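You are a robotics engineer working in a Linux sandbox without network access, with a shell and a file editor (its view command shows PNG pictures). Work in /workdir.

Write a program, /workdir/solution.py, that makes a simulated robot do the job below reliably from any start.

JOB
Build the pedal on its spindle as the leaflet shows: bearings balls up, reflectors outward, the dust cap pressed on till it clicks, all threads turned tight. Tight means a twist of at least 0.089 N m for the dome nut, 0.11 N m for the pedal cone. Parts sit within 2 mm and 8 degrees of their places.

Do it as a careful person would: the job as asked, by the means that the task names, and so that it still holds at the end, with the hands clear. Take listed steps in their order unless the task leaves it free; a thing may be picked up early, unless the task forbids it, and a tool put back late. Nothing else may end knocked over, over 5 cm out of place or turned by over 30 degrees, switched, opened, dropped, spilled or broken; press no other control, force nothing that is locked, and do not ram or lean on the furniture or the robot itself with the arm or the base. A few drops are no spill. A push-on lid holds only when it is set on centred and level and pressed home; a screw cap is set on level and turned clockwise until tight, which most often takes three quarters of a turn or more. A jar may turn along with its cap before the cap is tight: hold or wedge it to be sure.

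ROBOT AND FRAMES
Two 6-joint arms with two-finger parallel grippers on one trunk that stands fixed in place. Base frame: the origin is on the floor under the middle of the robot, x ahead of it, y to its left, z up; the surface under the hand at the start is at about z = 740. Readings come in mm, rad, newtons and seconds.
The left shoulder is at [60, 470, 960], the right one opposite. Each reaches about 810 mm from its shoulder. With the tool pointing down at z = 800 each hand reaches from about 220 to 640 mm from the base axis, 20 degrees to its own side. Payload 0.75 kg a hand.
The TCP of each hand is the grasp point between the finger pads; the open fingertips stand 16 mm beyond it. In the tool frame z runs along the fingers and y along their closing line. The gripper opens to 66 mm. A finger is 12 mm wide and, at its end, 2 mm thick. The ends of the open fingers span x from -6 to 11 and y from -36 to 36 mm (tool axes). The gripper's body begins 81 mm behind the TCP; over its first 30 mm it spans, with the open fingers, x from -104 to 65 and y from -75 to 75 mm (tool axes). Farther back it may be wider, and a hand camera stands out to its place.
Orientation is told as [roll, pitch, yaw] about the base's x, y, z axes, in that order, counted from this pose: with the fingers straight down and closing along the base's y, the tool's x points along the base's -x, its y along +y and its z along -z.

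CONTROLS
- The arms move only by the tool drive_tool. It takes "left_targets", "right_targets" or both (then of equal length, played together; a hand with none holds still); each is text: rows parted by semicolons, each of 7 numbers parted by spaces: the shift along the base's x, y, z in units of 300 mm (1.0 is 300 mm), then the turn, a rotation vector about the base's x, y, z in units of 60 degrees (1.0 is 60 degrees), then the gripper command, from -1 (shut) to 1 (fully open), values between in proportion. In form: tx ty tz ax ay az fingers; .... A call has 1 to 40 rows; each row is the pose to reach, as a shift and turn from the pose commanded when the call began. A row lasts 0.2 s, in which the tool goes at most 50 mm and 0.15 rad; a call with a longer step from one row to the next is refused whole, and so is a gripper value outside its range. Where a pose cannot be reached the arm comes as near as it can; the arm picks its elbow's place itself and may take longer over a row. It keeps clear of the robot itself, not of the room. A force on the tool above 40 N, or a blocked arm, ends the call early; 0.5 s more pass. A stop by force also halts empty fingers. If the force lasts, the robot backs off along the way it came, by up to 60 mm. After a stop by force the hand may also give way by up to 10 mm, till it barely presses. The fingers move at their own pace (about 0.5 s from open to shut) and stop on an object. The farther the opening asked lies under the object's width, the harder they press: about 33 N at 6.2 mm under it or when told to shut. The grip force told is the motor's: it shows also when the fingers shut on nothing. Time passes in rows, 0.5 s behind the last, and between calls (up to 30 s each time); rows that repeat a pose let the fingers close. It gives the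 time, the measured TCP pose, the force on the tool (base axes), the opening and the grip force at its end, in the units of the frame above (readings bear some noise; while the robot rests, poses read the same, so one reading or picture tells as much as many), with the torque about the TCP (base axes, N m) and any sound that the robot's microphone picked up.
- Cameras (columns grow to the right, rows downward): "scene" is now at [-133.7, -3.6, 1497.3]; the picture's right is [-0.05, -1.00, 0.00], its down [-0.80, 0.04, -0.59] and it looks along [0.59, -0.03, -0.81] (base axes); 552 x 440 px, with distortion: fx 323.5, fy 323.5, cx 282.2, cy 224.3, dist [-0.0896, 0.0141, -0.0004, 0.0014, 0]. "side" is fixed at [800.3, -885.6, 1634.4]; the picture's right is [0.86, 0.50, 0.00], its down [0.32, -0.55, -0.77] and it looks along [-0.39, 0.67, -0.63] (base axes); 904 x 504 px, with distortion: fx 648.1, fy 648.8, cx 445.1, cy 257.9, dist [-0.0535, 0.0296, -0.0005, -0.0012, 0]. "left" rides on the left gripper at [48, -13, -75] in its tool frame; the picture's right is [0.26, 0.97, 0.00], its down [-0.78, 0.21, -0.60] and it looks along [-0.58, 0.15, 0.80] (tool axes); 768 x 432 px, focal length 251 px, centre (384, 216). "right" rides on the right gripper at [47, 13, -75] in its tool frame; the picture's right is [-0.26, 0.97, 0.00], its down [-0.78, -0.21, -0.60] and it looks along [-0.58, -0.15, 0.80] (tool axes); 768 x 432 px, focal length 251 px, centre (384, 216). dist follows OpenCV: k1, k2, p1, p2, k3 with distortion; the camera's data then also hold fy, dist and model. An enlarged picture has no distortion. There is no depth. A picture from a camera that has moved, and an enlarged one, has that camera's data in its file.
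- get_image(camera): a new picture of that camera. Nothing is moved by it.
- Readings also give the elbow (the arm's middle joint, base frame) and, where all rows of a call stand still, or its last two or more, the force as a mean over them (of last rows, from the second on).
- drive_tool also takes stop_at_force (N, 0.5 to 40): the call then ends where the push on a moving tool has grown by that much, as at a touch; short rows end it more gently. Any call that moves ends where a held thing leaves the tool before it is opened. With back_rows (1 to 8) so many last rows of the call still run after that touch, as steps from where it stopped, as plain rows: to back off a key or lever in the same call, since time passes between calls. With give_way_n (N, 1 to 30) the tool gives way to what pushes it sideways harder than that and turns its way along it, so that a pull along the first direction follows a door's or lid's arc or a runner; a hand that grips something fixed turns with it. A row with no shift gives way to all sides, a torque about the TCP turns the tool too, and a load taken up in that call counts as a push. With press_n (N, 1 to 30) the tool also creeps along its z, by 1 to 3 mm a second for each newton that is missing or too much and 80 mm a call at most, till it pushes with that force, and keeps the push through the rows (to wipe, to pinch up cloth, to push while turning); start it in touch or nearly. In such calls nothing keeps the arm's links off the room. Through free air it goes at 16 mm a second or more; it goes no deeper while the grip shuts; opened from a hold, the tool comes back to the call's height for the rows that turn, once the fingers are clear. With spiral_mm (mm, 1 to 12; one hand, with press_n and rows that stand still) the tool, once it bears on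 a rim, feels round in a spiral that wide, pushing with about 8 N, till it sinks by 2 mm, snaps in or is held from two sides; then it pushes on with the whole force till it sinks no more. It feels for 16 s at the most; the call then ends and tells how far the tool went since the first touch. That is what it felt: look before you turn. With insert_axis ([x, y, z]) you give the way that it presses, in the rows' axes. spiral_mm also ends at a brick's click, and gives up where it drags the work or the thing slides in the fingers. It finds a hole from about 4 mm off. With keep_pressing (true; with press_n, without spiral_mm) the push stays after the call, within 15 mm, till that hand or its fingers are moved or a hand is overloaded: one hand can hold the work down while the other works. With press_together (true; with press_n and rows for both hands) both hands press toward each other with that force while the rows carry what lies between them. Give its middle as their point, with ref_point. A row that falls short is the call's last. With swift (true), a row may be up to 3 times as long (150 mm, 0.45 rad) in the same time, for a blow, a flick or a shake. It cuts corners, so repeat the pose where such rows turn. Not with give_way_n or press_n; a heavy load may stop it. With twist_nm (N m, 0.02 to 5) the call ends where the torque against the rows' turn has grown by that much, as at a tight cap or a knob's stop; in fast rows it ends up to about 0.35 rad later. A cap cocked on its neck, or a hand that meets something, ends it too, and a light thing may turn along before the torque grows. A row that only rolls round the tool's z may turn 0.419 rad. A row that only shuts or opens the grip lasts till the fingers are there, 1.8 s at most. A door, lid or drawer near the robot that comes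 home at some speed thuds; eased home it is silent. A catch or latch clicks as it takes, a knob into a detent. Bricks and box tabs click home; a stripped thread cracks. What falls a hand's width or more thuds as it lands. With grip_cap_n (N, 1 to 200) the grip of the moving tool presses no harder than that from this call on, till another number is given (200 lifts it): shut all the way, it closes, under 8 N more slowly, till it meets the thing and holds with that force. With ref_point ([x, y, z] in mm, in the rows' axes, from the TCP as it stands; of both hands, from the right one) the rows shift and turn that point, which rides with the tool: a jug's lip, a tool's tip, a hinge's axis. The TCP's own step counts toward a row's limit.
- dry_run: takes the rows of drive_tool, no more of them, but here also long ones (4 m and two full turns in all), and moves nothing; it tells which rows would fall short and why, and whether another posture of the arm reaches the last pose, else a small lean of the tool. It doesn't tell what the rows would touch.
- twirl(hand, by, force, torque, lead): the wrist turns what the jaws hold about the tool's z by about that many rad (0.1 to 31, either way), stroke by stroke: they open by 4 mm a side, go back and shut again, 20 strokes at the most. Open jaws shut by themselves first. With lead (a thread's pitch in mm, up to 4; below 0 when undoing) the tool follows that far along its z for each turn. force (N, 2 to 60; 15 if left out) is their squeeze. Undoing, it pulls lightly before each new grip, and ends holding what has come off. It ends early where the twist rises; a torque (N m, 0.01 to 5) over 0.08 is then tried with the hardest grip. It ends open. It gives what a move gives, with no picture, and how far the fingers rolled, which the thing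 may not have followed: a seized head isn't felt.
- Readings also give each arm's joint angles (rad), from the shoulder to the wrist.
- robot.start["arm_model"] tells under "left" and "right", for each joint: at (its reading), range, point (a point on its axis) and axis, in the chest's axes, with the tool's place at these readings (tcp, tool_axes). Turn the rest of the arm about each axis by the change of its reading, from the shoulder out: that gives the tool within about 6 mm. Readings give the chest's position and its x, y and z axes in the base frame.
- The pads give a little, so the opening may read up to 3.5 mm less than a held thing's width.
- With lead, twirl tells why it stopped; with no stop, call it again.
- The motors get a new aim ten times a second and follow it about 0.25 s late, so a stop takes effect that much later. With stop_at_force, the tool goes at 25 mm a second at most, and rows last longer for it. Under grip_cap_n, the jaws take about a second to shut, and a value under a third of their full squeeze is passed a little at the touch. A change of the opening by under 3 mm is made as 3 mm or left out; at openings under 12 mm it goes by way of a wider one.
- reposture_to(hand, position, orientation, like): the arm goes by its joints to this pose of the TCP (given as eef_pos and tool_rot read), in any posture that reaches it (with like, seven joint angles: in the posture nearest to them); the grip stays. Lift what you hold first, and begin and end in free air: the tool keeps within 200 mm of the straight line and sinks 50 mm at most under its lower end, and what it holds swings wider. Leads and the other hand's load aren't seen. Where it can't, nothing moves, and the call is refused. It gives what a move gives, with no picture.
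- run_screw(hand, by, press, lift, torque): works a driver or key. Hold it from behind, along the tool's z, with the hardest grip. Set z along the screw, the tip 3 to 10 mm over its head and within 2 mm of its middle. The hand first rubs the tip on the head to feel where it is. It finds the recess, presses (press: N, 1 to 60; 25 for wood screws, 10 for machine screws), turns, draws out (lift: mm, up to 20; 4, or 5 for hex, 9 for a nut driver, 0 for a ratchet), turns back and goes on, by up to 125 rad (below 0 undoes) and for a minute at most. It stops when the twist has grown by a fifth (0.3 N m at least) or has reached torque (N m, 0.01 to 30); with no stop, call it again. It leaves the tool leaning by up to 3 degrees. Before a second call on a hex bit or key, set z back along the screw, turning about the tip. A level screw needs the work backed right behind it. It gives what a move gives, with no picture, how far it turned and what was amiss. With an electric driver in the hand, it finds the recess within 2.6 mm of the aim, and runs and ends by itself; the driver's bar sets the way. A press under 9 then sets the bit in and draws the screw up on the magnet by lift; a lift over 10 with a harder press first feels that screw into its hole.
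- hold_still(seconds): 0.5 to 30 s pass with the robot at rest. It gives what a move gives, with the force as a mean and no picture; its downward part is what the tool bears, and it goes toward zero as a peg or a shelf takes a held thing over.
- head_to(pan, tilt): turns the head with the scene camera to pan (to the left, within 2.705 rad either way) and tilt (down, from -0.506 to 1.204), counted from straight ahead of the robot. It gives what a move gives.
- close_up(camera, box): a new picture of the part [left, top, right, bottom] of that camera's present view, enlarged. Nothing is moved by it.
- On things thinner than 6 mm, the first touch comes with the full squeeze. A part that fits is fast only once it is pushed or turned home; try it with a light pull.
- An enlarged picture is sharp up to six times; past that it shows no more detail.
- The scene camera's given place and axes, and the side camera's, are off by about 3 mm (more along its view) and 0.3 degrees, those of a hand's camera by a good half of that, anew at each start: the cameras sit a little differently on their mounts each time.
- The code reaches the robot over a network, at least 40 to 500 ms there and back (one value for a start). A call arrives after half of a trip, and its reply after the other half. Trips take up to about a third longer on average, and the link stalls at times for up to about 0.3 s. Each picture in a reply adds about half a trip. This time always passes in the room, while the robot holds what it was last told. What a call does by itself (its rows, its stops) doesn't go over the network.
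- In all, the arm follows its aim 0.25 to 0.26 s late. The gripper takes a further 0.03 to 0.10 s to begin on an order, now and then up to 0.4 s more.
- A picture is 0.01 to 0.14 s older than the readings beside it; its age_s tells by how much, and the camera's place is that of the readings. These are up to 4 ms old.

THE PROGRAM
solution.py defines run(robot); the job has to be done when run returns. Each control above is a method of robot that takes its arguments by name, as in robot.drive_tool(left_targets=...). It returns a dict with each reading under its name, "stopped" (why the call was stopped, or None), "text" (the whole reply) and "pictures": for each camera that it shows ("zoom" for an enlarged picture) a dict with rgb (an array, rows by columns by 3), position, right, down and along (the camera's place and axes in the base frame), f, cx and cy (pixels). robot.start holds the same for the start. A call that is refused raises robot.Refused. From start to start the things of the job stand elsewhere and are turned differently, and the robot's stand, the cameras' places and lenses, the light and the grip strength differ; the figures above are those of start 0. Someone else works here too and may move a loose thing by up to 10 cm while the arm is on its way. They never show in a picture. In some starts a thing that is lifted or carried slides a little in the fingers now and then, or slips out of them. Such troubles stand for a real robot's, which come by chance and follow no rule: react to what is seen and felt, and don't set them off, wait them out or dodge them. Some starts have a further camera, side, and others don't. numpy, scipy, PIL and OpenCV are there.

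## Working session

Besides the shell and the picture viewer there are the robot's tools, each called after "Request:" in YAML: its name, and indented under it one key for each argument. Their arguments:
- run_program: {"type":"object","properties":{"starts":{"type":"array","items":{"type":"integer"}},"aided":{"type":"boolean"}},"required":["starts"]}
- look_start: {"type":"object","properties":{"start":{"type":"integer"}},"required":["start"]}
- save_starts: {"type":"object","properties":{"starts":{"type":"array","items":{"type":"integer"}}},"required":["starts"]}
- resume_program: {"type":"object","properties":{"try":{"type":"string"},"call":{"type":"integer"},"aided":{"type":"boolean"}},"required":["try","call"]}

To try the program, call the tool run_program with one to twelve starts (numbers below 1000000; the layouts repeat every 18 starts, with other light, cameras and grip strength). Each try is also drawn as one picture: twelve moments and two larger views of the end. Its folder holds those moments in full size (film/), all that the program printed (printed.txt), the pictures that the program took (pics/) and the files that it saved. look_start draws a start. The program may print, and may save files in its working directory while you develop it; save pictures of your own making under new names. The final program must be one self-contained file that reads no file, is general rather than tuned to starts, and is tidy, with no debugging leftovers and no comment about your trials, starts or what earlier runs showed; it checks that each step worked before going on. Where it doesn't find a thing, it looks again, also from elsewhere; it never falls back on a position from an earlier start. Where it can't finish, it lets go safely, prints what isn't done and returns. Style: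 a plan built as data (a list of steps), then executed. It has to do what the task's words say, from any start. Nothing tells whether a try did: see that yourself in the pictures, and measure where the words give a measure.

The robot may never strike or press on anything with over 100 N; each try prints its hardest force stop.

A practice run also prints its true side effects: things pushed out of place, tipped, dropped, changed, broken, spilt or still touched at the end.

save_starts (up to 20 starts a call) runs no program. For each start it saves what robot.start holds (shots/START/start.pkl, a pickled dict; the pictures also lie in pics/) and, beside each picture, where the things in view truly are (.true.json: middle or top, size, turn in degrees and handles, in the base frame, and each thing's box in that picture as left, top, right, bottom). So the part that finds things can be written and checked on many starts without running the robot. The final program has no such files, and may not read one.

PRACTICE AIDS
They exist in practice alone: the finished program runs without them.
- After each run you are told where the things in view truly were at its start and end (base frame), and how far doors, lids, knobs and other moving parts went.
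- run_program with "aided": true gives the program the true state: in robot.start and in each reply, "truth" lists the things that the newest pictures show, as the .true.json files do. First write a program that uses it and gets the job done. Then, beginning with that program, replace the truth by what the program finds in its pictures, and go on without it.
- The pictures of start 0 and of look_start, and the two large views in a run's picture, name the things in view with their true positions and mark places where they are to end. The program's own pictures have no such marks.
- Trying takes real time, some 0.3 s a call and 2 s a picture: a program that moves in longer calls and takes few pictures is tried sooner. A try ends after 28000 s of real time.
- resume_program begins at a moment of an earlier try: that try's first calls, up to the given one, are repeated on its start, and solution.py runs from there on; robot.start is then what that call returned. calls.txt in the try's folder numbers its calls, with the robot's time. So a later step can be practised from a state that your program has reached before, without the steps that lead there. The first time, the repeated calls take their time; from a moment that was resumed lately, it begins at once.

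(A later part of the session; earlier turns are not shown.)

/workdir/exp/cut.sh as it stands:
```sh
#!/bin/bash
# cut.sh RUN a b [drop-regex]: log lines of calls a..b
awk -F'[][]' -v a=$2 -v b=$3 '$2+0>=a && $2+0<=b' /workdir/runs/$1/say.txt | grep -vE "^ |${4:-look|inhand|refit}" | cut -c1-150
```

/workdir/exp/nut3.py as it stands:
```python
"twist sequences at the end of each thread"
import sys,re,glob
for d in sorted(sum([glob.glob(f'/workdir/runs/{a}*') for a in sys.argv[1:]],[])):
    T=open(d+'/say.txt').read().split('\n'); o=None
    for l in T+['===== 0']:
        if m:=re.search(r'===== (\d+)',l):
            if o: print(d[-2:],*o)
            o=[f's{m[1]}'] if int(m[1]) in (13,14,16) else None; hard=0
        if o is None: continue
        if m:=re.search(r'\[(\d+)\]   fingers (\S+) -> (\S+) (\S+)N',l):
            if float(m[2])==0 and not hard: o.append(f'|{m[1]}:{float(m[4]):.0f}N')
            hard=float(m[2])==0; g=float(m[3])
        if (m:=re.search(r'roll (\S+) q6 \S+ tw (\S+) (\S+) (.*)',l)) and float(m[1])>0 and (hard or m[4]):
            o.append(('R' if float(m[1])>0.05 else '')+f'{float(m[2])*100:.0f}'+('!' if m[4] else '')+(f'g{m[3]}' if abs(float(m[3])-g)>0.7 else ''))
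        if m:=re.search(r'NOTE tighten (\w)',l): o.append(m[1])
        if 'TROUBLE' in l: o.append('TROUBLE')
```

```bash
cd /workdir && exp/cut.sh 047_start157 940 985 "look|inhand|bands" | cut -c1-120 | head -40; cd exp; python3 nut3.py 047 | cut -c1-170 | head -45
```

```text
[940]   fingers 0.0 -> 12.1 31.7N [0.1 0.0 -0.1 0.2 -0.1 -0.0]
[941]   roll 0.86 q6 -1.794 tw 0.02 12.1 
[942]   roll 0.86 q6 -0.936 tw 0.05 12.1 
[943]   roll 0.86 q6 -0.076 tw 0.02 12.1 
[944]   roll 0.86 q6 0.782 tw 0.06 12.1 
[945]   roll 0.86 q6 1.645 tw 0.05 12.1 
[946]   roll 0.86 q6 2.508 tw 0.01 12.1 
[946]   stroke False turns 5.76 [0.6 0.2 0.5] TRUE [24 21 123] tilt 0 yaw 27
[947]   fingers 20.6 -> 21.1 0.0N [0.1 0.8 -0.0 0.2 0.1 0.1]
[947]   settle 0 [-0.1 -0.8 0.5 -0.2 -0.1 -0.1]
[948]   roll -4.19 q6 -1.666 tw 0.01 21.1 
[950]   refit dome nut 0.75 [-0.7 -0.8 0.2 0.2 -0.4 0.3]
[952]   settle 2 [-0.0 0.3 -0.0 0.3 0.1 0.2]
[953]   fingers 9.1 -> 12.4 17.5N [-0.2 -0.3 1.6 -0.1 0.0 -0.0]
[954]   fingers 0.0 -> 12.1 31.9N [0.0 -0.0 -0.1 -0.1 0.0 -0.0]
[955]   roll 0.86 q6 -0.816 tw 0.04 12.1 
[956]   roll 0.86 q6 0.038 tw 0.16 12.1 
[957]   ! drive_tool stopped in row 22 (right hand): the held thing left the tool; the commanded pose is now the measure
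[957]   roll 0.86 q6 0.837 tw -0.01 0.0 stopped in row 22 (right hand): the held thing left the tool; the commanded pose
[957]   stroke True turns 6.16 [-10.7 -2.5 -0.4] TRUE [24 22 122] tilt 1 yaw -90
[958]   fingers 0.0 -> 0.0 10.7N [-0.3 -0.1 -0.2 -0.1 0.1 0.2]
[958]   NOTE tighten False -0.02 TRUE [24 22 122] tilt 0 yaw -90
[959]   fingers 20.6 -> 21.1 0.0N [-0.3 1.1 -0.3 0.3 -0.2 0.0]
[960]   glide [0.4 0.5 3.0 0.4 -0.3 -0.1] F [-1 -1 -7] 21.1
[961]   roll -3.14 q6 -2.299 tw -0.01 21.1 
[963]   refit dome nut 0.84 [-0.6 -0.3 0.7 -0.3 0.3 24.9]
[964]   glide [-0.3 0.3 -0.5 -0.1 0.1 -0.2] F [13 20 0] 21.1
[966]   refit dome nut 0.83 [-0.3 -0.3 0.3 -0.3 0.1 0.1]
[973]   settle 7 [-0.2 -0.0 0.6 -0.1 -0.1 -0.1]
[974]   fingers 9.1 -> 12.4 17.5N [0.0 0.4 3.0 -0.0 -0.0 0.1]
[975]   fingers 0.0 -> 12.1 32.0N [-0.1 -0.2 -0.4 -0.1 0.1 -0.0]
[976]   ! drive_tool stopped in row 3 (right hand): the torque grew by the amount asked; the commanded pose is now the m
[976]   roll 0.86 q6 -2.722 tw -0.06 12.1 stopped in row 3 (right hand): the torque grew by the amount asked; the comman
[976]   stroke True turns 6.16 [-0.1 -0.6 -0.5] TRUE [24 21 123] tilt 0 yaw -92
[977]   fingers 0.0 -> 12.1 32.0N [0.0 -0.5 -0.4 -0.1 -0.1 0.4]
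[978]   roll 0.04 q6 -2.706 tw 0.19 12.1 
[979]   roll 0.02 q6 -2.689 tw 0.18 12.1 
[980]   roll 0.02 q6 -2.672 tw 0.13 12.1 
[981]   roll 0.03 q6 -2.638 tw 0.16 12.1 
[982]   roll 0.02 q6 -2.617 tw 0.21 12.1 
42 s13 TROUBLE |781:33N R-2 R-3 R10 R-1 R10 R10 |799:33N R9 R8 R12 R-1! 14 15 16 14 14 17 15 16 15 17 16 18 17 18 F |829:32N R-7! 25 25 28 12 9 15 14 13 17 16 21 32 29 T 
42 s14 |976:33N R4 R6 R5 R-0 R3 R2 |990:33N R4 R8 R-4! 13 14 20 17 20 18 30 33 T |1016:33N 6 16 15 21 12 16 16 28 23 22 27 24 29 28 T
42 s16 |1168:33N R3 R11 R7 R5 R11 R-5! 31 38 T |1190:33N 21 21 16 20 14 21 6 6 3 -5 12 9g19.5 21g19.5 20g19.5 F |1224:33N R-14! 29 30 T |1241:27N 18 18 13 14 12 13 14 9 6
43 s13 |674:33N R1 R-4 R2 R1 R2 R6 |689:33N R4 R8 R-4! 27 31 T |706:33N 9 4 9 5 5 18 13 4 5 6 7 12 7 9 F |727:32N R-8! 14 13 12 9 9 13 14 16 27 25 13 15 14 18 F |756:33N 
43 s14 |889:33N R7 R3 R6 R3 R1 R3 |903:33N R-1 R-6! 8 12 11 12 13 11 15 12 18 23 20 19 23 18 F |935:33N R-5! 27 27 31 T |950:33N 21 25 26 17 16 18 29 24 35 T
43 s16 |1082:32N R6 R2 R2 R9 R4 R-20! 20 19 23 20 21 25 28 25 24 25 25 24 25 26 F |1113:33N R-22! 24 33 T |1131:27N 29 26 27 29 T
44 s13 |721:33N R7 R2 R9 R9 R0 R0 |736:33N R4 R26 19 20 20 22 24 21 19 21 27 18 28 20 28 27 F |761:33N R-8! 29 32 T |772:32N 21 22 22 27 23 33 T
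44 s14 |901:33N R6 R7 R4 R4 R8 R6 |915:33N R6 R20 10 15 15 19 21 27 21 21 25 25 23 26 26 27 F |941:33N R-3! 18 12 14 14 28 16 30 20 15 10 15 11 14 20 F |966:33N R-5! 16 2
44 s16 |1111:33N R4 R5 R8 R10 R30 30 27 T |1130:32N 28 24 27 26 23 23 31 26 T
45 s13 |832:33N R8 R4 R7 R3 R4 R4 |847:33N R9 R1 R-5! 27 30 T |863:33N 27 23 26 30 28 T
45 s14 |978:33N R6 R2 R3 R5 R6 R3 R6 |997:33N R8 R8 R-0! 17 26 17 18 19 19 22 16 21 19 18 24 30 32 T |1026:33N 18 11 9 9 13 10 10 27 23 26 7 23 30 31 T
45 s16 |1181:33N R9 R6 R5 R10 R10 R-8! 31 34 T |1200:33N 32 30 T
46 s13 |801:33N R1 R7 R4 R7 R1 R7 |820:33N R1 R6 R5 R7 R5 |832:33N R4 R5 R17 R1! 5 5 10 5 28 29 T |854:33N 20 21 23 19 26 7 3 30 29 T
46 s14 |952:33N R5 R0 R10 R3 R1 R3 |965:32N R7 R16 R9! 17 23 27 16 29 23 9 25 28 23 17 16 17 26 F |991:33N R-9! 11 14 20 21 16 17 33 27 T |1010:33N 19 21 23 27 28 32 T
46 s16 |1161:33N R-1 R5 R9 R3 R1 |1174:33N R1 R10 R3 R7 R8 R2 |1188:33N R2 R9 R7 R3 R6 R3 |1204:33N R4 R6 R4 R7 R3 |1224:33N R0 R5 R1 R4 R8 R2 |1240:33N R7 R2 R9 R7 R11 |
48 s13 |772:33N R11 R3 R9 R1 R7 R4 |787:33N R7 R9 R6! 4 5 7 6 6 5 8 6 2 7 2 6 4 5 F |817:22N R-8! 18 14 12 14 10 11 10 4 11 11 6 10 9 22 F |841:34N R4! 10 7 8 8 15 10 11 
48 s14 |994:33N R10 R1 R6 R1 R4 R2 |1007:34N R11 R4 R2 |1020:32N R4 R6 R4 R2 R13 R3! 3 28 17 9 12 15 15 14 19 21 20 26 31 T |1052:33N 5 15 10 20 19 18 17 18 19 20 19 19 1
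48 s16 |1303:33N R4 R2 R3 R9 R5 R-6! 24 24 27 24 22 28 24 26 26 25 25 28 34 T |1334:28N 13 7 7 9 1 2 4 11 20 20 26 26 38 T
49 s13 |836:28N R4 R4 R7 R4 R3 R3 |851:28N R6 R6 R-5! 16 17 5 9 4 10 4 8 25 23 26 22 26 20 F |887:28N R-4! 21 24 22 29 24 25 25 29 27 25 21 29 30 T |917:28N 22 19 24 20 2
49 s14 |1048:28N R8 R7 R4 R5 R9 R9 |1062:28N R9 R16 R23g13.3 23 17 F |1075:28N R-1! 26 28 27 29 23 17 27 25 18 32 29 T |1095:28N 14 10 21 25 21 29 26 26 34 T
49 s16 |1249:28N R3 R0 R3 R9 R5 R6 |1267:28N R-1 R1 R-0 R4 R3 |1283:28N R3 R-0 R1 R-3 R1 R4 |1301:28N R5 R1 R3 R6 R5 |1314:28N R2 R5 R6 R4 R6 R7 |1327:28N R0 R5 R4 R8 R9 
51 s13 |760:33N R10 R9 R6 R5 R4 R5 |773:33N R8 R18 R1 |788:32N R0! 30 32 T |805:33N 23 30 27 T
51 s14 |914:33N R3 R3 R5 R1 R6 R4 |927:33N R6 R15 R29 17 20 23 24 20 14 14 21 24 22 22 24 25 23 F |957:34N R-5! 12 15 14 22 24 23 28 28 20 12 29 16 18 17 F |982:33N R-2! 
51 s16 |1184:34N R4 R4 R1 R4 R10 R-6! 32 36 T |1203:33N 27 26 31 T
54 s13 |796:33N R5 R7 R1 R-1 R-1 R2 |810:33N R2 R3! 0 6 9 7 9 8 8 10 7 3 6 7 6 8 F |837:33N R-3! 22 20 25 23 39 T |855:33N 17 18 22 24 29 28 T
54 s14 |963:33N R9 R6 R2 R2 R1 R1 |983:33N R5 R25 16 14 15 9 14 22 25 23 29 33 T |1004:32N 22 26 21 23 28 27 22 27 29 T
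54 s16 |1149:27N R6 R3 R8 R7 R2 R-11!g19.6 26 27 25 27 27 27 28 24 25 30 27 T |1177:33N 26 28 34 T
55 s13 |829:25N R3 R2 R1 R8 R3 R3 R0 |845:25N R2 R4 R0! 21 26 25 21 22 29 25 22 24 23 15 22 20 17 F |875:25N R1! 28 27 28 31 T |888:25N 17 21 23 28 28 30 T
55 s14 |1012:25N R5 R7 R2 R3 R4 R2 |1025:25N R1 R9 R1 |1045:25N R-2! 23 17 16 9 7 24 14 17 29 13 28 14 28 13 F |1069:17N R-7! 20 19 24 26 17 26 23 30 25 26 27 27 20 22 F 
55 s16 |1584:20N R6 R3 R4 R7 R4 R5 |1605:25N R7 R5 R7 R8 R5 |1623:24N R-7! 19 22 23 22 25 22 21 25 26 25 23 25 28 23 F |1646:25N R-3! 28 30 T |1657:25N 30 37 T
57 s13 |758:32N R2 R1 R2 R5 R0 R1 |771:32N R10 R5 R2! 4 11 3 9 4 7 10 3 8 8 8 7 5 11 F |801:32N R-6! 8 9 25 27 33 T |815:32N 23 28 28 T
57 s14 |940:32N R2 R5 R2 R6 R5 R1 |954:32N R4 R16 R-1!g0.0 F |975:32N R-6! 19 18 13 16 21 13 12 10 12 15 14 17 15 12 F |1000:32N R-5! 17 14 15 14 17 13 15 23 15 15 15 18 
57 s16 |1146:32N R-0 R1 R2 R10 R5 R4 |1160:32N R2 R4 R4 R2 R6 |1171:32N R2 R2 R5 R5 R6 R-0 |1188:32N R6 R7 R1 R5 R7 |1203:32N R7 R1 R-3 R5 R2 R9 |1218:32N R2 R4 R7g19.5 R
59 s13 |762:33N R3 R9 R9 R12 R12 R8 |775:33N R11 R21 11 20 18 23 19 16 23 25 10 18 15 21 22 24 F |799:33N R-18! 12 21 6 -2 35 36 T |814:33N 21 22 23 25 26 32 T
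59 s14 |941:33N R5 R4 R4 R6 R-2 R4 |956:33N R3 R10 R3! 33 8 6 18 7 12 19 9 31 32 T |981:33N 2 14 23 23 23 27 34 T
59 s16 |1108:32N R-1 R11 R10 R7 R20 18 19 16 15 20 26 19 20 19 22 24 25 22 21 F |1134:33N R-1! 25 42 T |1150:27N 22 21 31 31 T
```

```bash
cd /workdir && awk '/===== 14 /{f=1} /===== 15 /{f=0} f' runs/047_start155/say.txt | grep -E "stroke|tighten|SEATED" | cut -c1-110 | tail -42; cd exp; python3 nut3.py 047 | grep -E "^55 s14|^48 s13|^51 s14" | tr '|' '\n' | cut -c1-120; cat nut3.py
```

```text
[950]   stroke False turns 0.75 [-0.8 -0.7 4.6] TRUE [28 -16 128] tilt 1 yaw 32
[963]   stroke False turns 1.58 [-0.6 -1.4 3.6] TRUE [28 -17 127] tilt 0 yaw 93
[975]   stroke False turns 2.41 [-0.7 -0.5 3.1] TRUE [28 -17 126] tilt 0 yaw 153
[983]   stroke False turns 3.25 [-0.9 -0.4 2.2] TRUE [28 -17 125] tilt 0 yaw -148
[994]   stroke False turns 4.08 [-1.9 -0.1 2.3] TRUE [27 -17 125] tilt 1 yaw -88
[1003]   stroke False turns 4.91 [-1.5 -1.0 1.4] TRUE [27 -18 124] tilt 0 yaw -27
[1018]   stroke False turns 5.73 [-1.3 -0.7 0.8] TRUE [27 -18 123] tilt 1 yaw 38
[1028]   stroke False turns 6.14 [-4.8 -0.6 -0.4] TRUE [28 -16 123] tilt 0 yaw -72
[1046]   stroke True turns 6.16 [-1.0 -0.6 0.4] TRUE [27 -16 124] tilt 1 yaw -74
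[1061]   NOTE tighten False 0.13 TRUE [28 -17 122] tilt 0 yaw -89
[1070]   stroke True turns 6.25 [-1.3 -0.6 -0.5] TRUE [28 -17 122] tilt 0 yaw -119
[1085]   NOTE tighten False 0.22 TRUE [27 -17 122] tilt 1 yaw -125
[1099]   stroke True turns 6.26 [-1.1 -1.8 0.4] TRUE [27 -17 123] tilt 0 yaw -127
[1114]   NOTE tighten False 0.31 TRUE [27 -17 122] tilt 0 yaw -138
[1126]   stroke True turns 6.27 [-1.0 -1.6 -0.2] TRUE [27 -18 123] tilt 0 yaw -139
[1141]   NOTE tighten False 0.27 TRUE [27 -18 123] tilt 1 yaw -144
[1160]   stroke True turns 6.27 [-1.1 -0.7 -0.1] TRUE [27 -18 123] tilt 1 yaw -144
[1175]   NOTE tighten False 0.22 TRUE [27 -18 122] tilt 1 yaw -147
[1185]   stroke True turns 6.28 [-1.3 -0.7 -0.2] TRUE [27 -18 122] tilt 1 yaw -148
[1200]   NOTE tighten False 0.25 TRUE [27 -17 122] tilt 1 yaw -151
[1208]   stroke True turns 6.29 [-0.4 -0.4 -0.3] TRUE [28 -17 122] tilt 0 yaw -151
[1223]   NOTE tighten False 0.25 TRUE [27 -17 122] tilt 1 yaw -153
[1243]   stroke True turns 6.30 [-0.1 -0.5 -0.2] TRUE [28 -17 122] tilt 0 yaw -153
[1247]   NOTE tighten True 0.32 TRUE [27 -17 122] tilt 1 yaw -153
[1288]   NOTE tighten False 0.21 TRUE [28 -17 122] tilt 0 yaw -154
[1299]   stroke True turns 6.30 [-0.5 -0.9 -0.4] TRUE [28 -17 122] tilt 0 yaw -154
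[1314]   NOTE tighten False 0.28 TRUE [27 -17 122] tilt 1 yaw -156
[1327]   stroke True turns 6.31 [0.0 -1.1 -0.9] TRUE [28 -17 122] tilt 0 yaw -156
[1332]   NOTE tighten True 0.30 TRUE [28 -17 122] tilt 1 yaw -157
[1368]   NOTE tighten False 0.27 TRUE [28 -17 122] tilt 0 yaw -158
[1382]   stroke True turns 6.32 [-0.7 -1.1 -0.4] TRUE [28 -17 122] tilt 0 yaw -158
[1397]   NOTE tighten False 0.26 TRUE [27 -17 122] tilt 1 yaw -161
[1412]   stroke True turns 6.32 [0.5 -1.6 -2.4] TRUE [28 -17 122] tilt 1 yaw -161
[1418]   NOTE tighten True 0.32 TRUE [28 -17 122] tilt 1 yaw -162
[1439]   NOTE tighten True 0.29 TRUE [28 -17 122] tilt 0 yaw -161
[1443]   SEATED 0.7 from 0 dome nut 0.85 [-0.7 -0.9 -0.5 -0.1 -0.0 18.1] TRUE [28 -17 122] tilt 0 yaw -161
48 s13 
772:33N R11 R3 R9 R1 R7 R4 
787:33N R7 R9 R6! 4 5 7 6 6 5 8 6 2 7 2 6 4 5 F 
817:22N R-8! 18 14 12 14 10 11 10 4 11 11 6 10 9 22 F 
841:34N R4! 10 7 8 8 15 10 11 7 8 10 8 13 9 11 F 
875:33N R1! 28 25 29 31 T 
895:33N 10 18 20 25 25 34 T
51 s14 
914:33N R3 R3 R5 R1 R6 R4 
927:33N R6 R15 R29 17 20 23 24 20 14 14 21 24 22 22 24 25 23 F 
957:34N R-5! 12 15 14 22 24 23 28 28 20 12 29 16 18 17 F 
982:33N R-2! 17 17 16 13 18 20 20 16 20 18 22 14 19 15 F 
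1011:32N R1! 26 24 32 35 T 
1039:33N 6 16 16 16 22 20 19 29 28 T
55 s14 
1012:25N R5 R7 R2 R3 R4 R2 
1025:25N R1 R9 R1 
1045:25N R-2! 23 17 16 9 7 24 14 17 29 13 28 14 28 13 F 
1069:17N R-7! 20 19 24 26 17 26 23 30 25 26 27 27 20 22 F 
1098:25N R-2! 19 18 19 19 19 19 16 17 19 23 20 26 25 31 F 
1125:25N R-3! 21 21 27 22 20 24 19 18 19 20 18 19 24 27 F 
1159:25N R-3! 19 25 20 22 22 26 18 27 22 25 24 24 22 22 F 
1184:25N R-2! 19 23 24 19 22 21 23 21 18 23 20 22g13.0 22g13.0 25g13.0 F 
1207:25N R-6! 24 23 23 24 28 24 24 26 21 23 18 25 26 25g13.0 F 
1242:26N R-2! 23 26 32 T 
1274:24N 7 20 21 21 19 23 18 22 24 22 26 21 21 21 F 
1298:25N R-5! 23 19 27 25 22 24 26 23 20 24 23 23 25 28g13.0 F 
1326:25N R2! 26 25 27 30 T 
1354:25N 5 16 24 18 22 24 23 25 21 24 20 24 21 27 F 
1381:25N R-2! 25 21 27 22 18 25 22 23 28 26 30 22 26g13.0 26g13.0 F 
1411:25N R-2! 21 26 26 26 32 T 
1432:25N 15 20 19 19 25 31 29 T
"twist sequences at the end of each thread"
import sys,re,glob
for d in sorted(sum([glob.glob(f'/workdir/runs/{a}*') for a in sys.argv[1:]],[])):
    T=open(d+'/say.txt').read().split('\n'); o=None
    for l in T+['===== 0']:
        if m:=re.search(r'===== (\d+)',l):
            if o: print(d[-2:],*o)
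            o=[f's{m[1]}'] if int(m[1]) in (13,14,16) else None; hard=0
        if o is None: continue
        if m:=re.search(r'\[(\d+)\]   fingers (\S+) -> (\S+) (\S+)N',l):
            if float(m[2])==0 and not hard: o.append(f'|{m[1]}:{float(m[4]):.0f}N')
            hard=float(m[2])==0; g=float(m[3])
        if (m:=re.search(r'roll (\S+) q6 \S+ tw (\S+) (\S+) (.*)',l)) and float(m[1])>0 and (hard or m[4]):
            o.append(('R' if float(m[1])>0.05 else '')+f'{float(m[2])*100:.0f}'+('!' if m[4] else '')+(f'g{m[3]}' if abs(float(m[3])-g)>0.7 else ''))
        if m:=re.search(r'NOTE tighten (\w)',l): o.append(m[1])
        if 'TROUBLE' in l: o.append('TROUBLE')
```

```bash
cd /workdir && for d in runs/04[1-7]*; do grep -hE "fingers .* -> " $d/say.txt | awk '{gsub("N","",$6); if ($6+0>m) m=$6+0} END{printf "%d ", m}'; done | tr ' ' '\n' | sort -n | tr '\n' ' '; echo; for d in runs/04[347]*; do awk '/=====/{if(n>0) printf "%d ", n; n=0} /NOTE tighten/{n++} END{printf "| "}' $d/say.txt; done; echo; exp/cut.sh 047_start157 14 104 "look|inhand|bands|refit|settle" | cut -c1-150 | head -60
```

```text
0 22 23 23 23 24 24 24 25 25 25 25 25 25 25 26 27 27 27 27 27 28 28 28 28 29 29 29 29 30 30 30 31 32 32 32 32 32 32 32 32 33 33 33 33 33 33 33 33 33 33 33 33 33 33 33 33 33 33 33 33 33 33 33 33 33 33 33 33 33 33 33 33 
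2 4 2 | 2 7 2 | | 2 5 4 | 3 7 4 | 3 4 2 | 3 5 3 | | 3 2 2 | 2 3 2 | 4 8 2 | 4 8 | 4 4 2 | 4 3 5 | 4 3 2 | 2 5 4 | 3 5 4 | 3 4 4 | 2 8 4 | 3 6 4 | 6 6 4 | 3 3 2 | | 2 3 5 | 3 2 6 | 5 3 3 | 3 4 2 | 2 2 2 | 2 3 3 | 5 5 2 | 3 3 7 | 2 5 2 | 3 2 2 | 3 15 3 | 3 4 3 | 3 2 3 | 
[15]   travel [428 -17 839] miss [-2 1 -3 -0 0 0] cpu 0.0
[18]   glide [0.2 0.6 0.5 -0.3 -0.1 0.3] F [-10 -12 5] 29.1
[20]   glide [0.9 1.1 0.6 0.0 -0.1 -0.1] F [-10 -12 4] 29.1
[24]   fingers 12.2 -> 21.4 30.1N [0.1 -0.2 0.1 -0.0 0.0 -0.0]
[25]   glide [-6.1 3.3 -2.6 -0.2 0.7 0.2] F [21 10 -9] 21.7 push -4 z 28.6
[26]   ! drive_tool stopped in row 7 (right hand): the held thing left the tool; the commanded pose is now the measured one
[26]   glide [-18.9 -2.7 -15.1 -1.4 1.0 0.8] F [-7 -10 3] 12.1 push -4 z 41.1
[27]   fingers 29.2 -> 29.1 0.0N [0.5 0.1 0.6 -0.0 -0.2 -0.0]
[28]   glide [-2.0 1.4 6.6 0.4 -0.0 0.2] F [7 12 -6] 29.1
[29]   travel [300 -480 1010] miss [1 1 3 0 -1 -0] cpu 0.0
[36] TRACK [15 4 2] [0 0 0] [0 0 0] jig at [395 -3] -137 [([396.0, -3.0], -136.0)] [0.29, 0.15, 0.64, 0.46, 0.6, 0.62]
[36] PLAN jig: left w21.2 pitch30 pick lean30 az-137 put lean30 az-137 at [325 -13 740] final=False cost 1.8 cpu 0.0
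[38]   travel [420 20 839] miss [-1 1 -3 0 0 0] cpu 0.0
[41]   glide [0.9 -1.6 1.7 -0.4 -0.1 -0.3] F [-1 2 4] 29.1
[44]   glide [-0.4 -0.3 1.3 -0.3 -0.0 -0.0] F [-11 12 4] 29.1
[48]   fingers 12.2 -> 21.4 30.2N [-0.3 0.2 0.8 -0.0 0.1 0.0]
[49]   ! drive_tool stopped in row 4 (left hand): the force on the tool passed its limit at 40 N (the readings are from after the stop); the commanded
[49]   glide [-40.8 -6.2 0.6 -0.3 0.3 0.3] F [-23 22 -0] 21.4 push -4 z 26.4
[50]   ! drive_tool stopped in row 5 (left hand): the force on the tool passed its limit at 40 N (the readings are from after the stop); the commanded
[50]   glide [-41.3 -6.9 1.0 0.0 1.1 -0.0] F [-20 20 0] 21.4 push -4 z 25.9
[51]   fingers 29.2 -> 29.4 0.1N [1.7 -0.5 2.1 -0.1 -0.1 -0.1]
[52]   glide [-1.3 -1.7 4.1 -0.2 -0.2 0.1] F [-2 1 -8] 29.4
[53]   travel [300 480 1010] miss [-1 -1 1 0 0 -0] cpu 0.0
[57] TRACK [0 3 -0] [0 0 0] [0 0 0] jig at [381 -2] -137 [([382.0, -2.0], -137.0)] [0.64, 0.6, 0.62]
[57] PLAN jig: left w21.2 pitch30 pick lean30 az-137 put lean30 az-137 at [321 -12 740] final=False cost 1.7 cpu 0.0
[59]   travel [406 20 839] miss [-1 -0 -2 0 0 -0] cpu 0.0
[61]   glide [2.7 -4.3 6.0 -0.6 -0.9 0.1] F [-14 15 3] 29.4
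[65]   glide [0.1 -0.3 -0.8 0.1 0.2 0.0] F [-17 19 4] 29.4
[73]   fingers 12.2 -> 21.4 28.6N [-0.5 0.5 -0.6 -0.1 0.1 0.1]
[74]   ! drive_tool stopped in row 5 (left hand): the force on the tool passed its limit at 40 N (the readings are from after the stop); the commanded
[74]   glide [-38.3 -7.3 0.4 -0.1 0.9 0.1] F [-18 18 0] 21.4 push -4 z 25.7
[75]   ! drive_tool stopped in row 5 (left hand): the force on the tool passed its limit at 40 N (the readings are from after the stop); the commanded
[75]   glide [-34.7 -7.5 0.2 0.1 1.4 -0.2] F [-18 18 0] 21.4 push -4 z 25.9
[76]   fingers 29.2 -> 29.4 0.0N [3.5 0.2 1.8 -0.1 -0.1 0.2]
[77]   glide [-3.9 -1.6 3.3 -0.2 -0.1 -0.2] F [-3 2 -8] 29.4
[78]   travel [300 480 1010] miss [-3 -0 -1 0 0 -0] cpu 0.0
[82] TRACK [0 4 -2] [0 0 0] [0 0 0] jig at [360 -1] -138 [([361.0, 0.0], -138.0)] [0.65, 0.6, 0.62]
[82] PLAN jig: left w21.2 pitch30 pick lean30 az-138 put lean30 az-138 at [320 -11 740] final=False cost 1.8 cpu 0.0
[84]   travel [385 21 839] miss [-1 2 -1 0 0 -0] cpu 0.0
[86]   glide [0.9 0.2 -1.0 0.2 0.1 0.0] F [4 -4 4] 29.4
[88]   glide [0.4 -1.3 0.8 -0.2 -0.1 0.2] F [-14 18 6] 29.4
[94]   fingers 12.2 -> 21.4 28.4N [-0.2 0.3 -0.3 0.1 0.1 0.1]
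[95]   ! drive_tool stopped in row 5 (left hand): the force on the tool passed its limit at 40 N (the readings are from after the stop); the commanded
[95]   glide [-21.4 -7.2 1.0 -0.1 0.8 -0.1] F [-17 16 -0] 21.4 push -4 z 25.6
[96]   glide [-0.7 -0.3 1.2 -0.2 0.0 0.2] F [27 -19 -9] 19.5 push -4 z 25.5
[97]   fingers 29.2 -> 29.4 0.0N [2.6 -0.3 2.8 -0.3 0.0 0.1]
[98]   glide [-5.0 -1.7 2.0 -0.1 -0.2 0.1] F [-2 2 -8] 29.4
[99]   travel [300 480 1010] miss [-1 -0 1 0 -0 -0] cpu 0.0
[103] TRACK [5 6 -1] [0 0 0] [0 0 0] jig at [328 -5] -139 [([329.0, -5.0], -139.0)] [0.64, 0.6, 0.62]
[104] ===== 2 fit the seal real 187 cpu 20
[104] PLAN seal: right w24.0 pitch0 pick lean-0 az46 put lean0 az56 at [328 -5 774] final=True cost 2.3 cpu 1.5grep: runs/045_start0/say.txt: No such file or directory
```

```bash
cd /workdir && sed -n 28,128p src/10_geometry.py; sed -n 1,130p src/20_shape.py; sed -n 1,95p src/40_arm.py; cat exp/rp.py ed.py
```

```text
def turn(vector):
    return cv2.Rodrigues(np.asarray(vector, float))[0]


def turn_vector(matrix):
    return Rotation.from_matrix(matrix).as_rotvec()


def rx(a):
    c, s = np.cos(a), np.sin(a)
    return np.array([[1, 0, 0], [0, c, -s], [0, s, c]])


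def ry(a):
    c, s = np.cos(a), np.sin(a)
    return np.array([[c, 0, s], [0, 1, 0], [-s, 0, c]])


def rz(a):
    c, s = np.cos(a), np.sin(a)
    return np.array([[c, -s, 0], [s, c, 0], [0, 0, 1]])


def pose(place=(0, 0, 0), axes=None):
    result = np.eye(4)
    result[:3, 3] = place
    if axes is not None:
        result[:3, :3] = axes
    return result


def upright(x, y, z, yaw=0.0):
    return pose((x, y, z), rz(yaw))


def inverse(frame):
    return pose(-frame[:3, :3].T @ frame[:3, 3], frame[:3, :3].T)


def carry(frame, points):
    """Points of a frame, told in its parent's axes."""
    return np.asarray(points, float) @ frame[:3, :3].T + frame[:3, 3]


def nudged(frame, twist):
    """The frame shifted by twist[:3] and turned about its own origin by twist[3:]."""
    return pose(frame[:3, 3] + twist[:3], turn(twist[3:]) @ frame[:3, :3])


def shifted(frame, shift):
    return pose(frame[:3, 3] + shift, frame[:3, :3])


def raised(frame, height):
    return shifted(frame, height * UP)


def difference(frame, origin):
    """The twist that nudges origin into frame."""
    return np.r_[frame[:3, 3] - origin[:3, 3], turn_vector(frame[:3, :3] @ origin[:3, :3].T)]


def yaw_of(frame):
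    return np.arctan2(frame[1, 0] - frame[0, 1], frame[0, 0] + frame[1, 1])


def tilt_of(frame):
    return np.arccos(np.clip(frame[2, 2], -1, 1))


def heading(angle):
    return np.array([np.cos(angle), np.sin(angle), 0.0])


def tool_axes(azimuth, lean=0.0):
    """Fingers down and closing level; they lean toward the azimuth, away from the camera."""
    return rz(azimuth) @ ry(-lean) @ TOOL_DOWN


def around(point, radius):
    return np.asarray(point) + radius * np.vstack([np.eye(3), -np.eye(3)])


def box(length, width, height):
    """The corners of a box that stands on the origin."""
    return np.array(list(itertools.product((-length / 2, length / 2), (-width / 2, width / 2), (0, height))))


def swing(start, end):
    """The shortest turn from one direction to another."""
    across = np.cross(start, end)
    return turn(unit(across) * np.arctan2(norm(across), np.dot(start, end)))


def swung(frame, axis, direction):
    """The frame turned the shortest way that brings one of its axes to the direction."""
    return pose(frame[:3, 3], swing(frame[:3, axis], direction) @ frame[:3, :3])


# ---------------------------------------------------------------- shapes

class Shape:
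    """A rigid thing as edge samples, round outlines, coloured face samples and convex solids."""

    def __init__(self, step):
        self.step = step
        self.edges = np.zeros((0, 14))      # point, tangent, two face normals, rounding, weight
        self.rods = np.zeros((0, 6))        # point on an upright axis, radius, slope, weight
        self.balls = []
        self.faces = np.zeros((0, 7))       # point, normal, material
        self.solids = []                    # half spaces n . p <= d
        self.corners = np.zeros((0, 3))

    def _count(self, length, least=2):
        return max(least, int(length / self.step + 0.37))

    def _add_edges(self, points, tangents, first, second, rounding, weight):
        if weight > 0:
            columns = [np.broadcast_to(np.asarray(c, float), points.shape) for c in (points, tangents, first, second)]
            extra = np.broadcast_to([rounding, weight], (len(points), 2))
            self.edges = np.vstack([self.edges, np.hstack(columns + [extra])])

    def line(self, start, end, first=UP, second=UP, rounding=0.0, weight=1.0):
        start, end = np.array(start, float), np.array(end, float)
        length = max(norm(end - start), 1e-6)
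        count = self._count(length)
        margin = min(0.3, (rounding + 0.4) / length)
        shares = margin + (1 - 2 * margin) * (np.arange(count) + 0.5) / count
        self._add_edges(start + np.outer(shares, end - start), unit(end - start), first, second, rounding, weight)
        return self

    def circle(self, x, y, z, radius, slopes=(90, 90), weight=1.0, arc=(0, 360), rounding=0.0):
        """A level circle between two faces whose normals rise by the slopes (degrees) from outward."""
        span = (arc[1] - arc[0]) * DEG
        count = self._count(span * radius, int(3 * span))
        angles = arc[0] * DEG + span * (np.arange(count) + 0.5) / count
        out = np.c_[np.cos(angles), np.sin(angles), np.zeros(count)]
        normals = [out * np.cos(s * DEG) + UP * np.sin(s * DEG) for s in slopes]
        self._add_edges([x, y, z] + radius * out, np.cross(UP, out), *normals, rounding, weight)
        return self

    def rod(self, x, y, low, high, radius, weight=1.0, top_radius=None):
        count = self._count(high - low)
        shares = (np.arange(count) + 0.5) / count
        growth = 0 if top_radius is None else top_radius - radius
        rows = [[x, y, low + s * (high - low), radius + s * growth, growth / (high - low), weight] for s in shares]
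        self.rods = np.vstack([self.rods, rows])
        return self

    def ball(self, x, y, z, radius, above):
        self.balls.append((np.array([x, y, z], float), radius, above))
        return self

    def patch(self, points, normal, material):
        points = np.array(points, float).reshape(-1, 3)
        rows = np.c_[points, np.broadcast_to(normal, points.shape), np.full(len(points), material)]
        self.faces = np.vstack([self.faces, rows])
        return self

    def ring_patch(self, x, y, z, radius, material, slope=90, count=12):
        out = np.array([heading(a) for a in np.arange(count) * 2 * np.pi / count])
        return self.patch([x, y, z] + radius * out, out * np.cos(slope * DEG) + UP * np.sin(slope * DEG), material)

    def coat(self, material, count=50):
        """Colours the hull of what the shape holds so far."""
        hull, random = ConvexHull(self.corners), np.random.default_rng(0)
        triangles = self.corners[hull.simplices]
        areas = norm(np.cross(triangles[:, 1] - triangles[:, 0], triangles[:, 2] - triangles[:, 0]), axis=1)
        chosen = np.searchsorted(np.cumsum(areas), (np.arange(count) + 0.5) / count * areas.sum())
        points = np.einsum("ni,nij->nj", random.dirichlet([1.5] * 3, count), triangles[chosen])
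        return self.patch(points, hull.equations[chosen, :3], material)

    def solid(self, outline, low, high):
        """An upright convex prism; the outline runs counter-clockwise."""
        outline = np.array(outline, float)
        sides = unit(np.roll(outline, -1, 0) - outline)
        normals = np.c_[sides[:, 1], -sides[:, 0]]
        planes = np.c_[normals, np.zeros(len(sides)), np.sum(normals * outline, 1)]
        self.solids.append(np.vstack([planes, [0, 0, 1, high], [0, 0, -1, -low]]))
        self.corners = np.vstack([self.corners] + [np.c_[outline, np.full(len(outline), z)] for z in (low, high)])
        return self

    def hull(self, points):
        self.solids.append(np.unique(ConvexHull(points).equations.round(6), axis=0) * [1, 1, 1, -1])
        self.corners = np.vstack([self.corners, points])
        return self

    def drum(self, x, y, low, high, radius):
        return self.solid(polygon(x, y, radius, 12), low, high)

    def prism(self, outline, low, high, rounding=0.0, weights=(1.0, 1.0, 1.0), solid=True):
        """An upright prism with its bottom, side and top edges."""
        outline = np.array(outline, float)
        following = np.roll(outline, -1, 0)
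        sides = unit(following - outline)
        normals = np.c_[sides[:, 1], -sides[:, 0], np.zeros(len(sides))]
        for a, b, normal, before in zip(outline, following, normals, np.roll(normals, 1, 0)):
            self.line([*a, low], [*b, low], normal, -UP, rounding, weights[0])
            self.line([*a, low], [*a, high], normal, before, rounding, weights[1])
            self.line([*a, high], [*b, high], normal, UP, rounding, weights[2])
        return self.solid(outline, low, high) if solid else self

    def lathe(self, x, y, profile, weights):
        """A turned body; the profile lists (radius, z) up its outside, and each corner has a weight."""
        steps = np.diff(np.array(profile, float), axis=0)
        slopes = [-90] + list(np.degrees(np.arctan2(-steps[:, 0], steps[:, 1]))) + [90]
        for (radius, z), below, above, weight in zip(profile, slopes, slopes[1:], weights):
            self.circle(x, y, z, radius, (below, above), weight)
        for (r0, z0), (r1, z1) in zip(profile, profile[1:]):
            if z1 - z0 > 1.3:
                self.rod(x, y, z0, z1, r0, top_radius=r1)
            if z1 > z0:
                self.drum(x, y, z0, z1, min(r0, r1))
        return self

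    def outline(self, eye):
        """Points, tangents and weights of the edges that face an eye (in the shape's axes)."""
        e = self.edges
        points, tangents, first, second = e[:, 0:3], e[:, 3:6], e[:, 6:9], e[:, 9:12]
        rays = unit(eye - points)
        facing = [np.sum(rays * n, 1) > 0.02 for n in (first, second)]
        contour = facing[0] != facing[1]
        across = unit(np.cross(tangents, rays))
        across *= np.sign(np.sum(across * (first + second), 1))[:, None]
        points = points + e[:, 12:13] * (across - first - second)
        weights = e[:, 13] * np.where(contour | (facing[0] & (e[:, 12] == 0)), 1.0, 0.0)
        found = [(points, tangents, weights)]
        if len(self.rods):
            centres, radii, slopes = self.rods[:, :3], self.rods[:, 3], self.rods[:, 4]
# ---------------------------------------------------------------- the arms

FLANGE = ry(-np.pi / 2) @ TOOL_DOWN
JOINT_LOW = np.array([-2.6, -1.2, 0.62, -1.5, 0.22, -2.85])
JOINT_HIGH = np.array([2.6, 1.16, 2.65, 1.5, 2.1, 2.85])
FULL_OPENING = 66.0
FINGER_TIP = 16.5
GRIPPER = gripper_shape()
COMPLIANCE = 1 / np.array([130e3, 265e3, 230e3, 120e3, 120e3, 15e3])
FINGERS = {side: finger_shape(side) for side in (1, -1)}


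class Trouble(Exception):
    """A step did not go as it should."""


def expect(stopped):
    if stopped:
        raise Trouble(stopped)


def fingers_at(opening):
    """Both fingers, in the tool's axes."""
    return [Body(shape, pose((0, side * opening / 2, 0))) for side, shape in FINGERS.items()]


def enlarged(robot, camera, lens, points):
    """An enlarged picture that holds these points, which are given in the camera's axes."""
    pixels = np.clip(lens.project(points), 0, lens.size)
    low, high = pixels.min(0), pixels.max(0)
    half = lens.size * max(1 / 6, *((high - low) / lens.size)) / 2
    middle = np.clip((low + high) / 2, half, lens.size - half)
    box = [int(round(value)) for value in (*(middle - half), *(middle + half))]
    return Picture(robot.close_up(camera=camera, box=box)["pictures"]["zoom"])


class Linkage:
    """An arm's geometry, and a filter that learns how the real hand strays from the one it reads."""

    # joint offsets, sag under load, twist of the hand, shift of the table, twist at this posture
    SPREAD = np.r_[[0.025] * 6, [0.02] * 4, [1.5] * 3, [0.01] * 3, [6, 6, 3], [0.8] * 3, [0.005] * 3]

    def __init__(self, shoulder):
        self.shoulder = np.array(shoulder, float)
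        self.errors = np.zeros(len(self.SPREAD))
        self.doubt = np.diag(self.SPREAD ** 2)
        self.posture = np.zeros(6)

    def forward(self, q):
        upper = rz(q[0]) @ ry(q[1])
        fore = upper @ ry(q[2] - np.pi / 2)
        hand = fore @ rx(q[3]) @ ry(q[4]) @ rx(q[5])
        return pose(self.shoulder + upper @ [60, 0, 300] + 300 * fore[:, 0] + 200 * hand[:, 0], hand @ FLANGE)

    def wrist(self, frame):
        return frame[:3, 3] - 200 * frame[:3, 2] - self.shoulder

    def joints(self, frame):
        wrist, upper = self.wrist(frame), np.hypot(60, 300)
        span, waist = norm(wrist), np.arctan2(wrist[1], wrist[0])
        rise = np.arcsin(wrist[2] / span)
        upper_rise = rise + np.arccos(min(1, (upper ** 2 + span ** 2 - 300 ** 2) / (2 * upper * span)))
        fore_rise = rise - np.arccos(min(1, (300 ** 2 + span ** 2 - upper ** 2) / (600 * span)))
        lift = np.arctan2(300, 60) - upper_rise
        m = (rz(waist) @ ry(-fore_rise)).T @ frame[:3, :3] @ FLANGE.T
        return np.array([waist, lift, np.pi / 2 - fore_rise - lift, np.arctan2(m[1, 0], -m[2, 0]),
                         np.arccos(np.clip(m[0, 0], -1, 1)), np.arctan2(m[0, 1], m[0, 2])])

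    def jacobian(self, q, point=(0, 0, 0)):
        """The twist of a point of the hand for each joint's turn."""
        upper = rz(q[0]) @ ry(q[1])
        fore = upper @ ry(q[2] - np.pi / 2)
        hand, elbow = self.forward(q), self.shoulder + upper @ [60, 0, 300]
        axes = np.array([UP, upper[:, 1], upper[:, 1], fore[:, 0], fore @ rx(q[3])[:, 1], hand[:3, 2]])
        pivots = np.array([self.shoulder] * 2 + [elbow] + [elbow + 300 * fore[:, 0]] * 3)
        return np.c_[np.cross(axes, carry(hand, point) - pivots), axes].T

    def loads(self, q):
        """How hard gravity pulls at each joint, from about -1 to 1."""
        return -self.jacobian(q, (0, 0, -100))[2] / [500, 500, 300, 100, 100, 100]

    def real(self, told, errors=None):
        e = self.errors if errors is None else errors
        q = self.joints(told)
        bent = self.forward(q + e[:6] + np.r_[0, e[6:10], 0] * self.loads(q)) @ inverse(self.forward(q)) @ told
        return nudged(shifted(bent @ nudged(np.eye(4), e[10:16]), e[16:19]), e[19:])

    def to_tell(self, real):
        told = real
        for _ in range(4):
            told = nudged(told, difference(real, self.real(told)))
        return told

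    def _rates(self, told):
        here = self.real(told)
"robot that replays a logged run"
import sys,os,glob,pickle,cv2
sys.path.insert(0,'/workdir/exp')
from ld import load
class Replay:
    class Refused(Exception): pass
    def __init__(s,run): s.run=run; s.L={e['n']:e for e in load(run)}; s.n=min(s.L); s.index(); s.start=s.reply(s.n)
    def index(s):
        s.files={}; F=sorted(glob.glob(f'/workdir/runs/{s.run}/pics/*.png'),key=lambda f:int(os.path.basename(f).split('_')[0]))
        for c in('zoom','left','right','scene','side'): s.files.update(zip([(n,c) for n,e in s.L.items() if c in e['pics']],[f for f in F if f.endswith(c+'.png')]))
    def reply(s,n):
        e=dict(s.L[n]); e['pictures']={}
        for c,p in e.pop('pics').items():
            f=s.files.get((n,c),'')
            e['pictures'][c]={**{k:v for k,v in p.items() if k!='png'},'rgb':cv2.imread(f)[...,::-1].copy() if os.path.exists(f) else cv2.imdecode(p['png'],1)}
        return e
    def __getattr__(s,name):
        if name.startswith('__'): raise AttributeError(name)
        def call(**kw):
            s.n+=1
            if s.L[s.n]['call']!=name: raise KeyError(f'diverged at {s.n}: {name} for {s.L[s.n]["call"]}')
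            return s.reply(s.n)
        return call
def sub(f,a,b,n=1):
    f='/workdir/'+f; s=open(f).read(); assert a in s,(f,a); open(f,'w').write(s.replace(a,b,n))
def between(f,a,b,new):
    f='/workdir/'+f; s=open(f).read(); i=s.index(a); j=s.index(b,i) if b else len(s); open(f,'w').write(s[:i]+new+s[j:])
```

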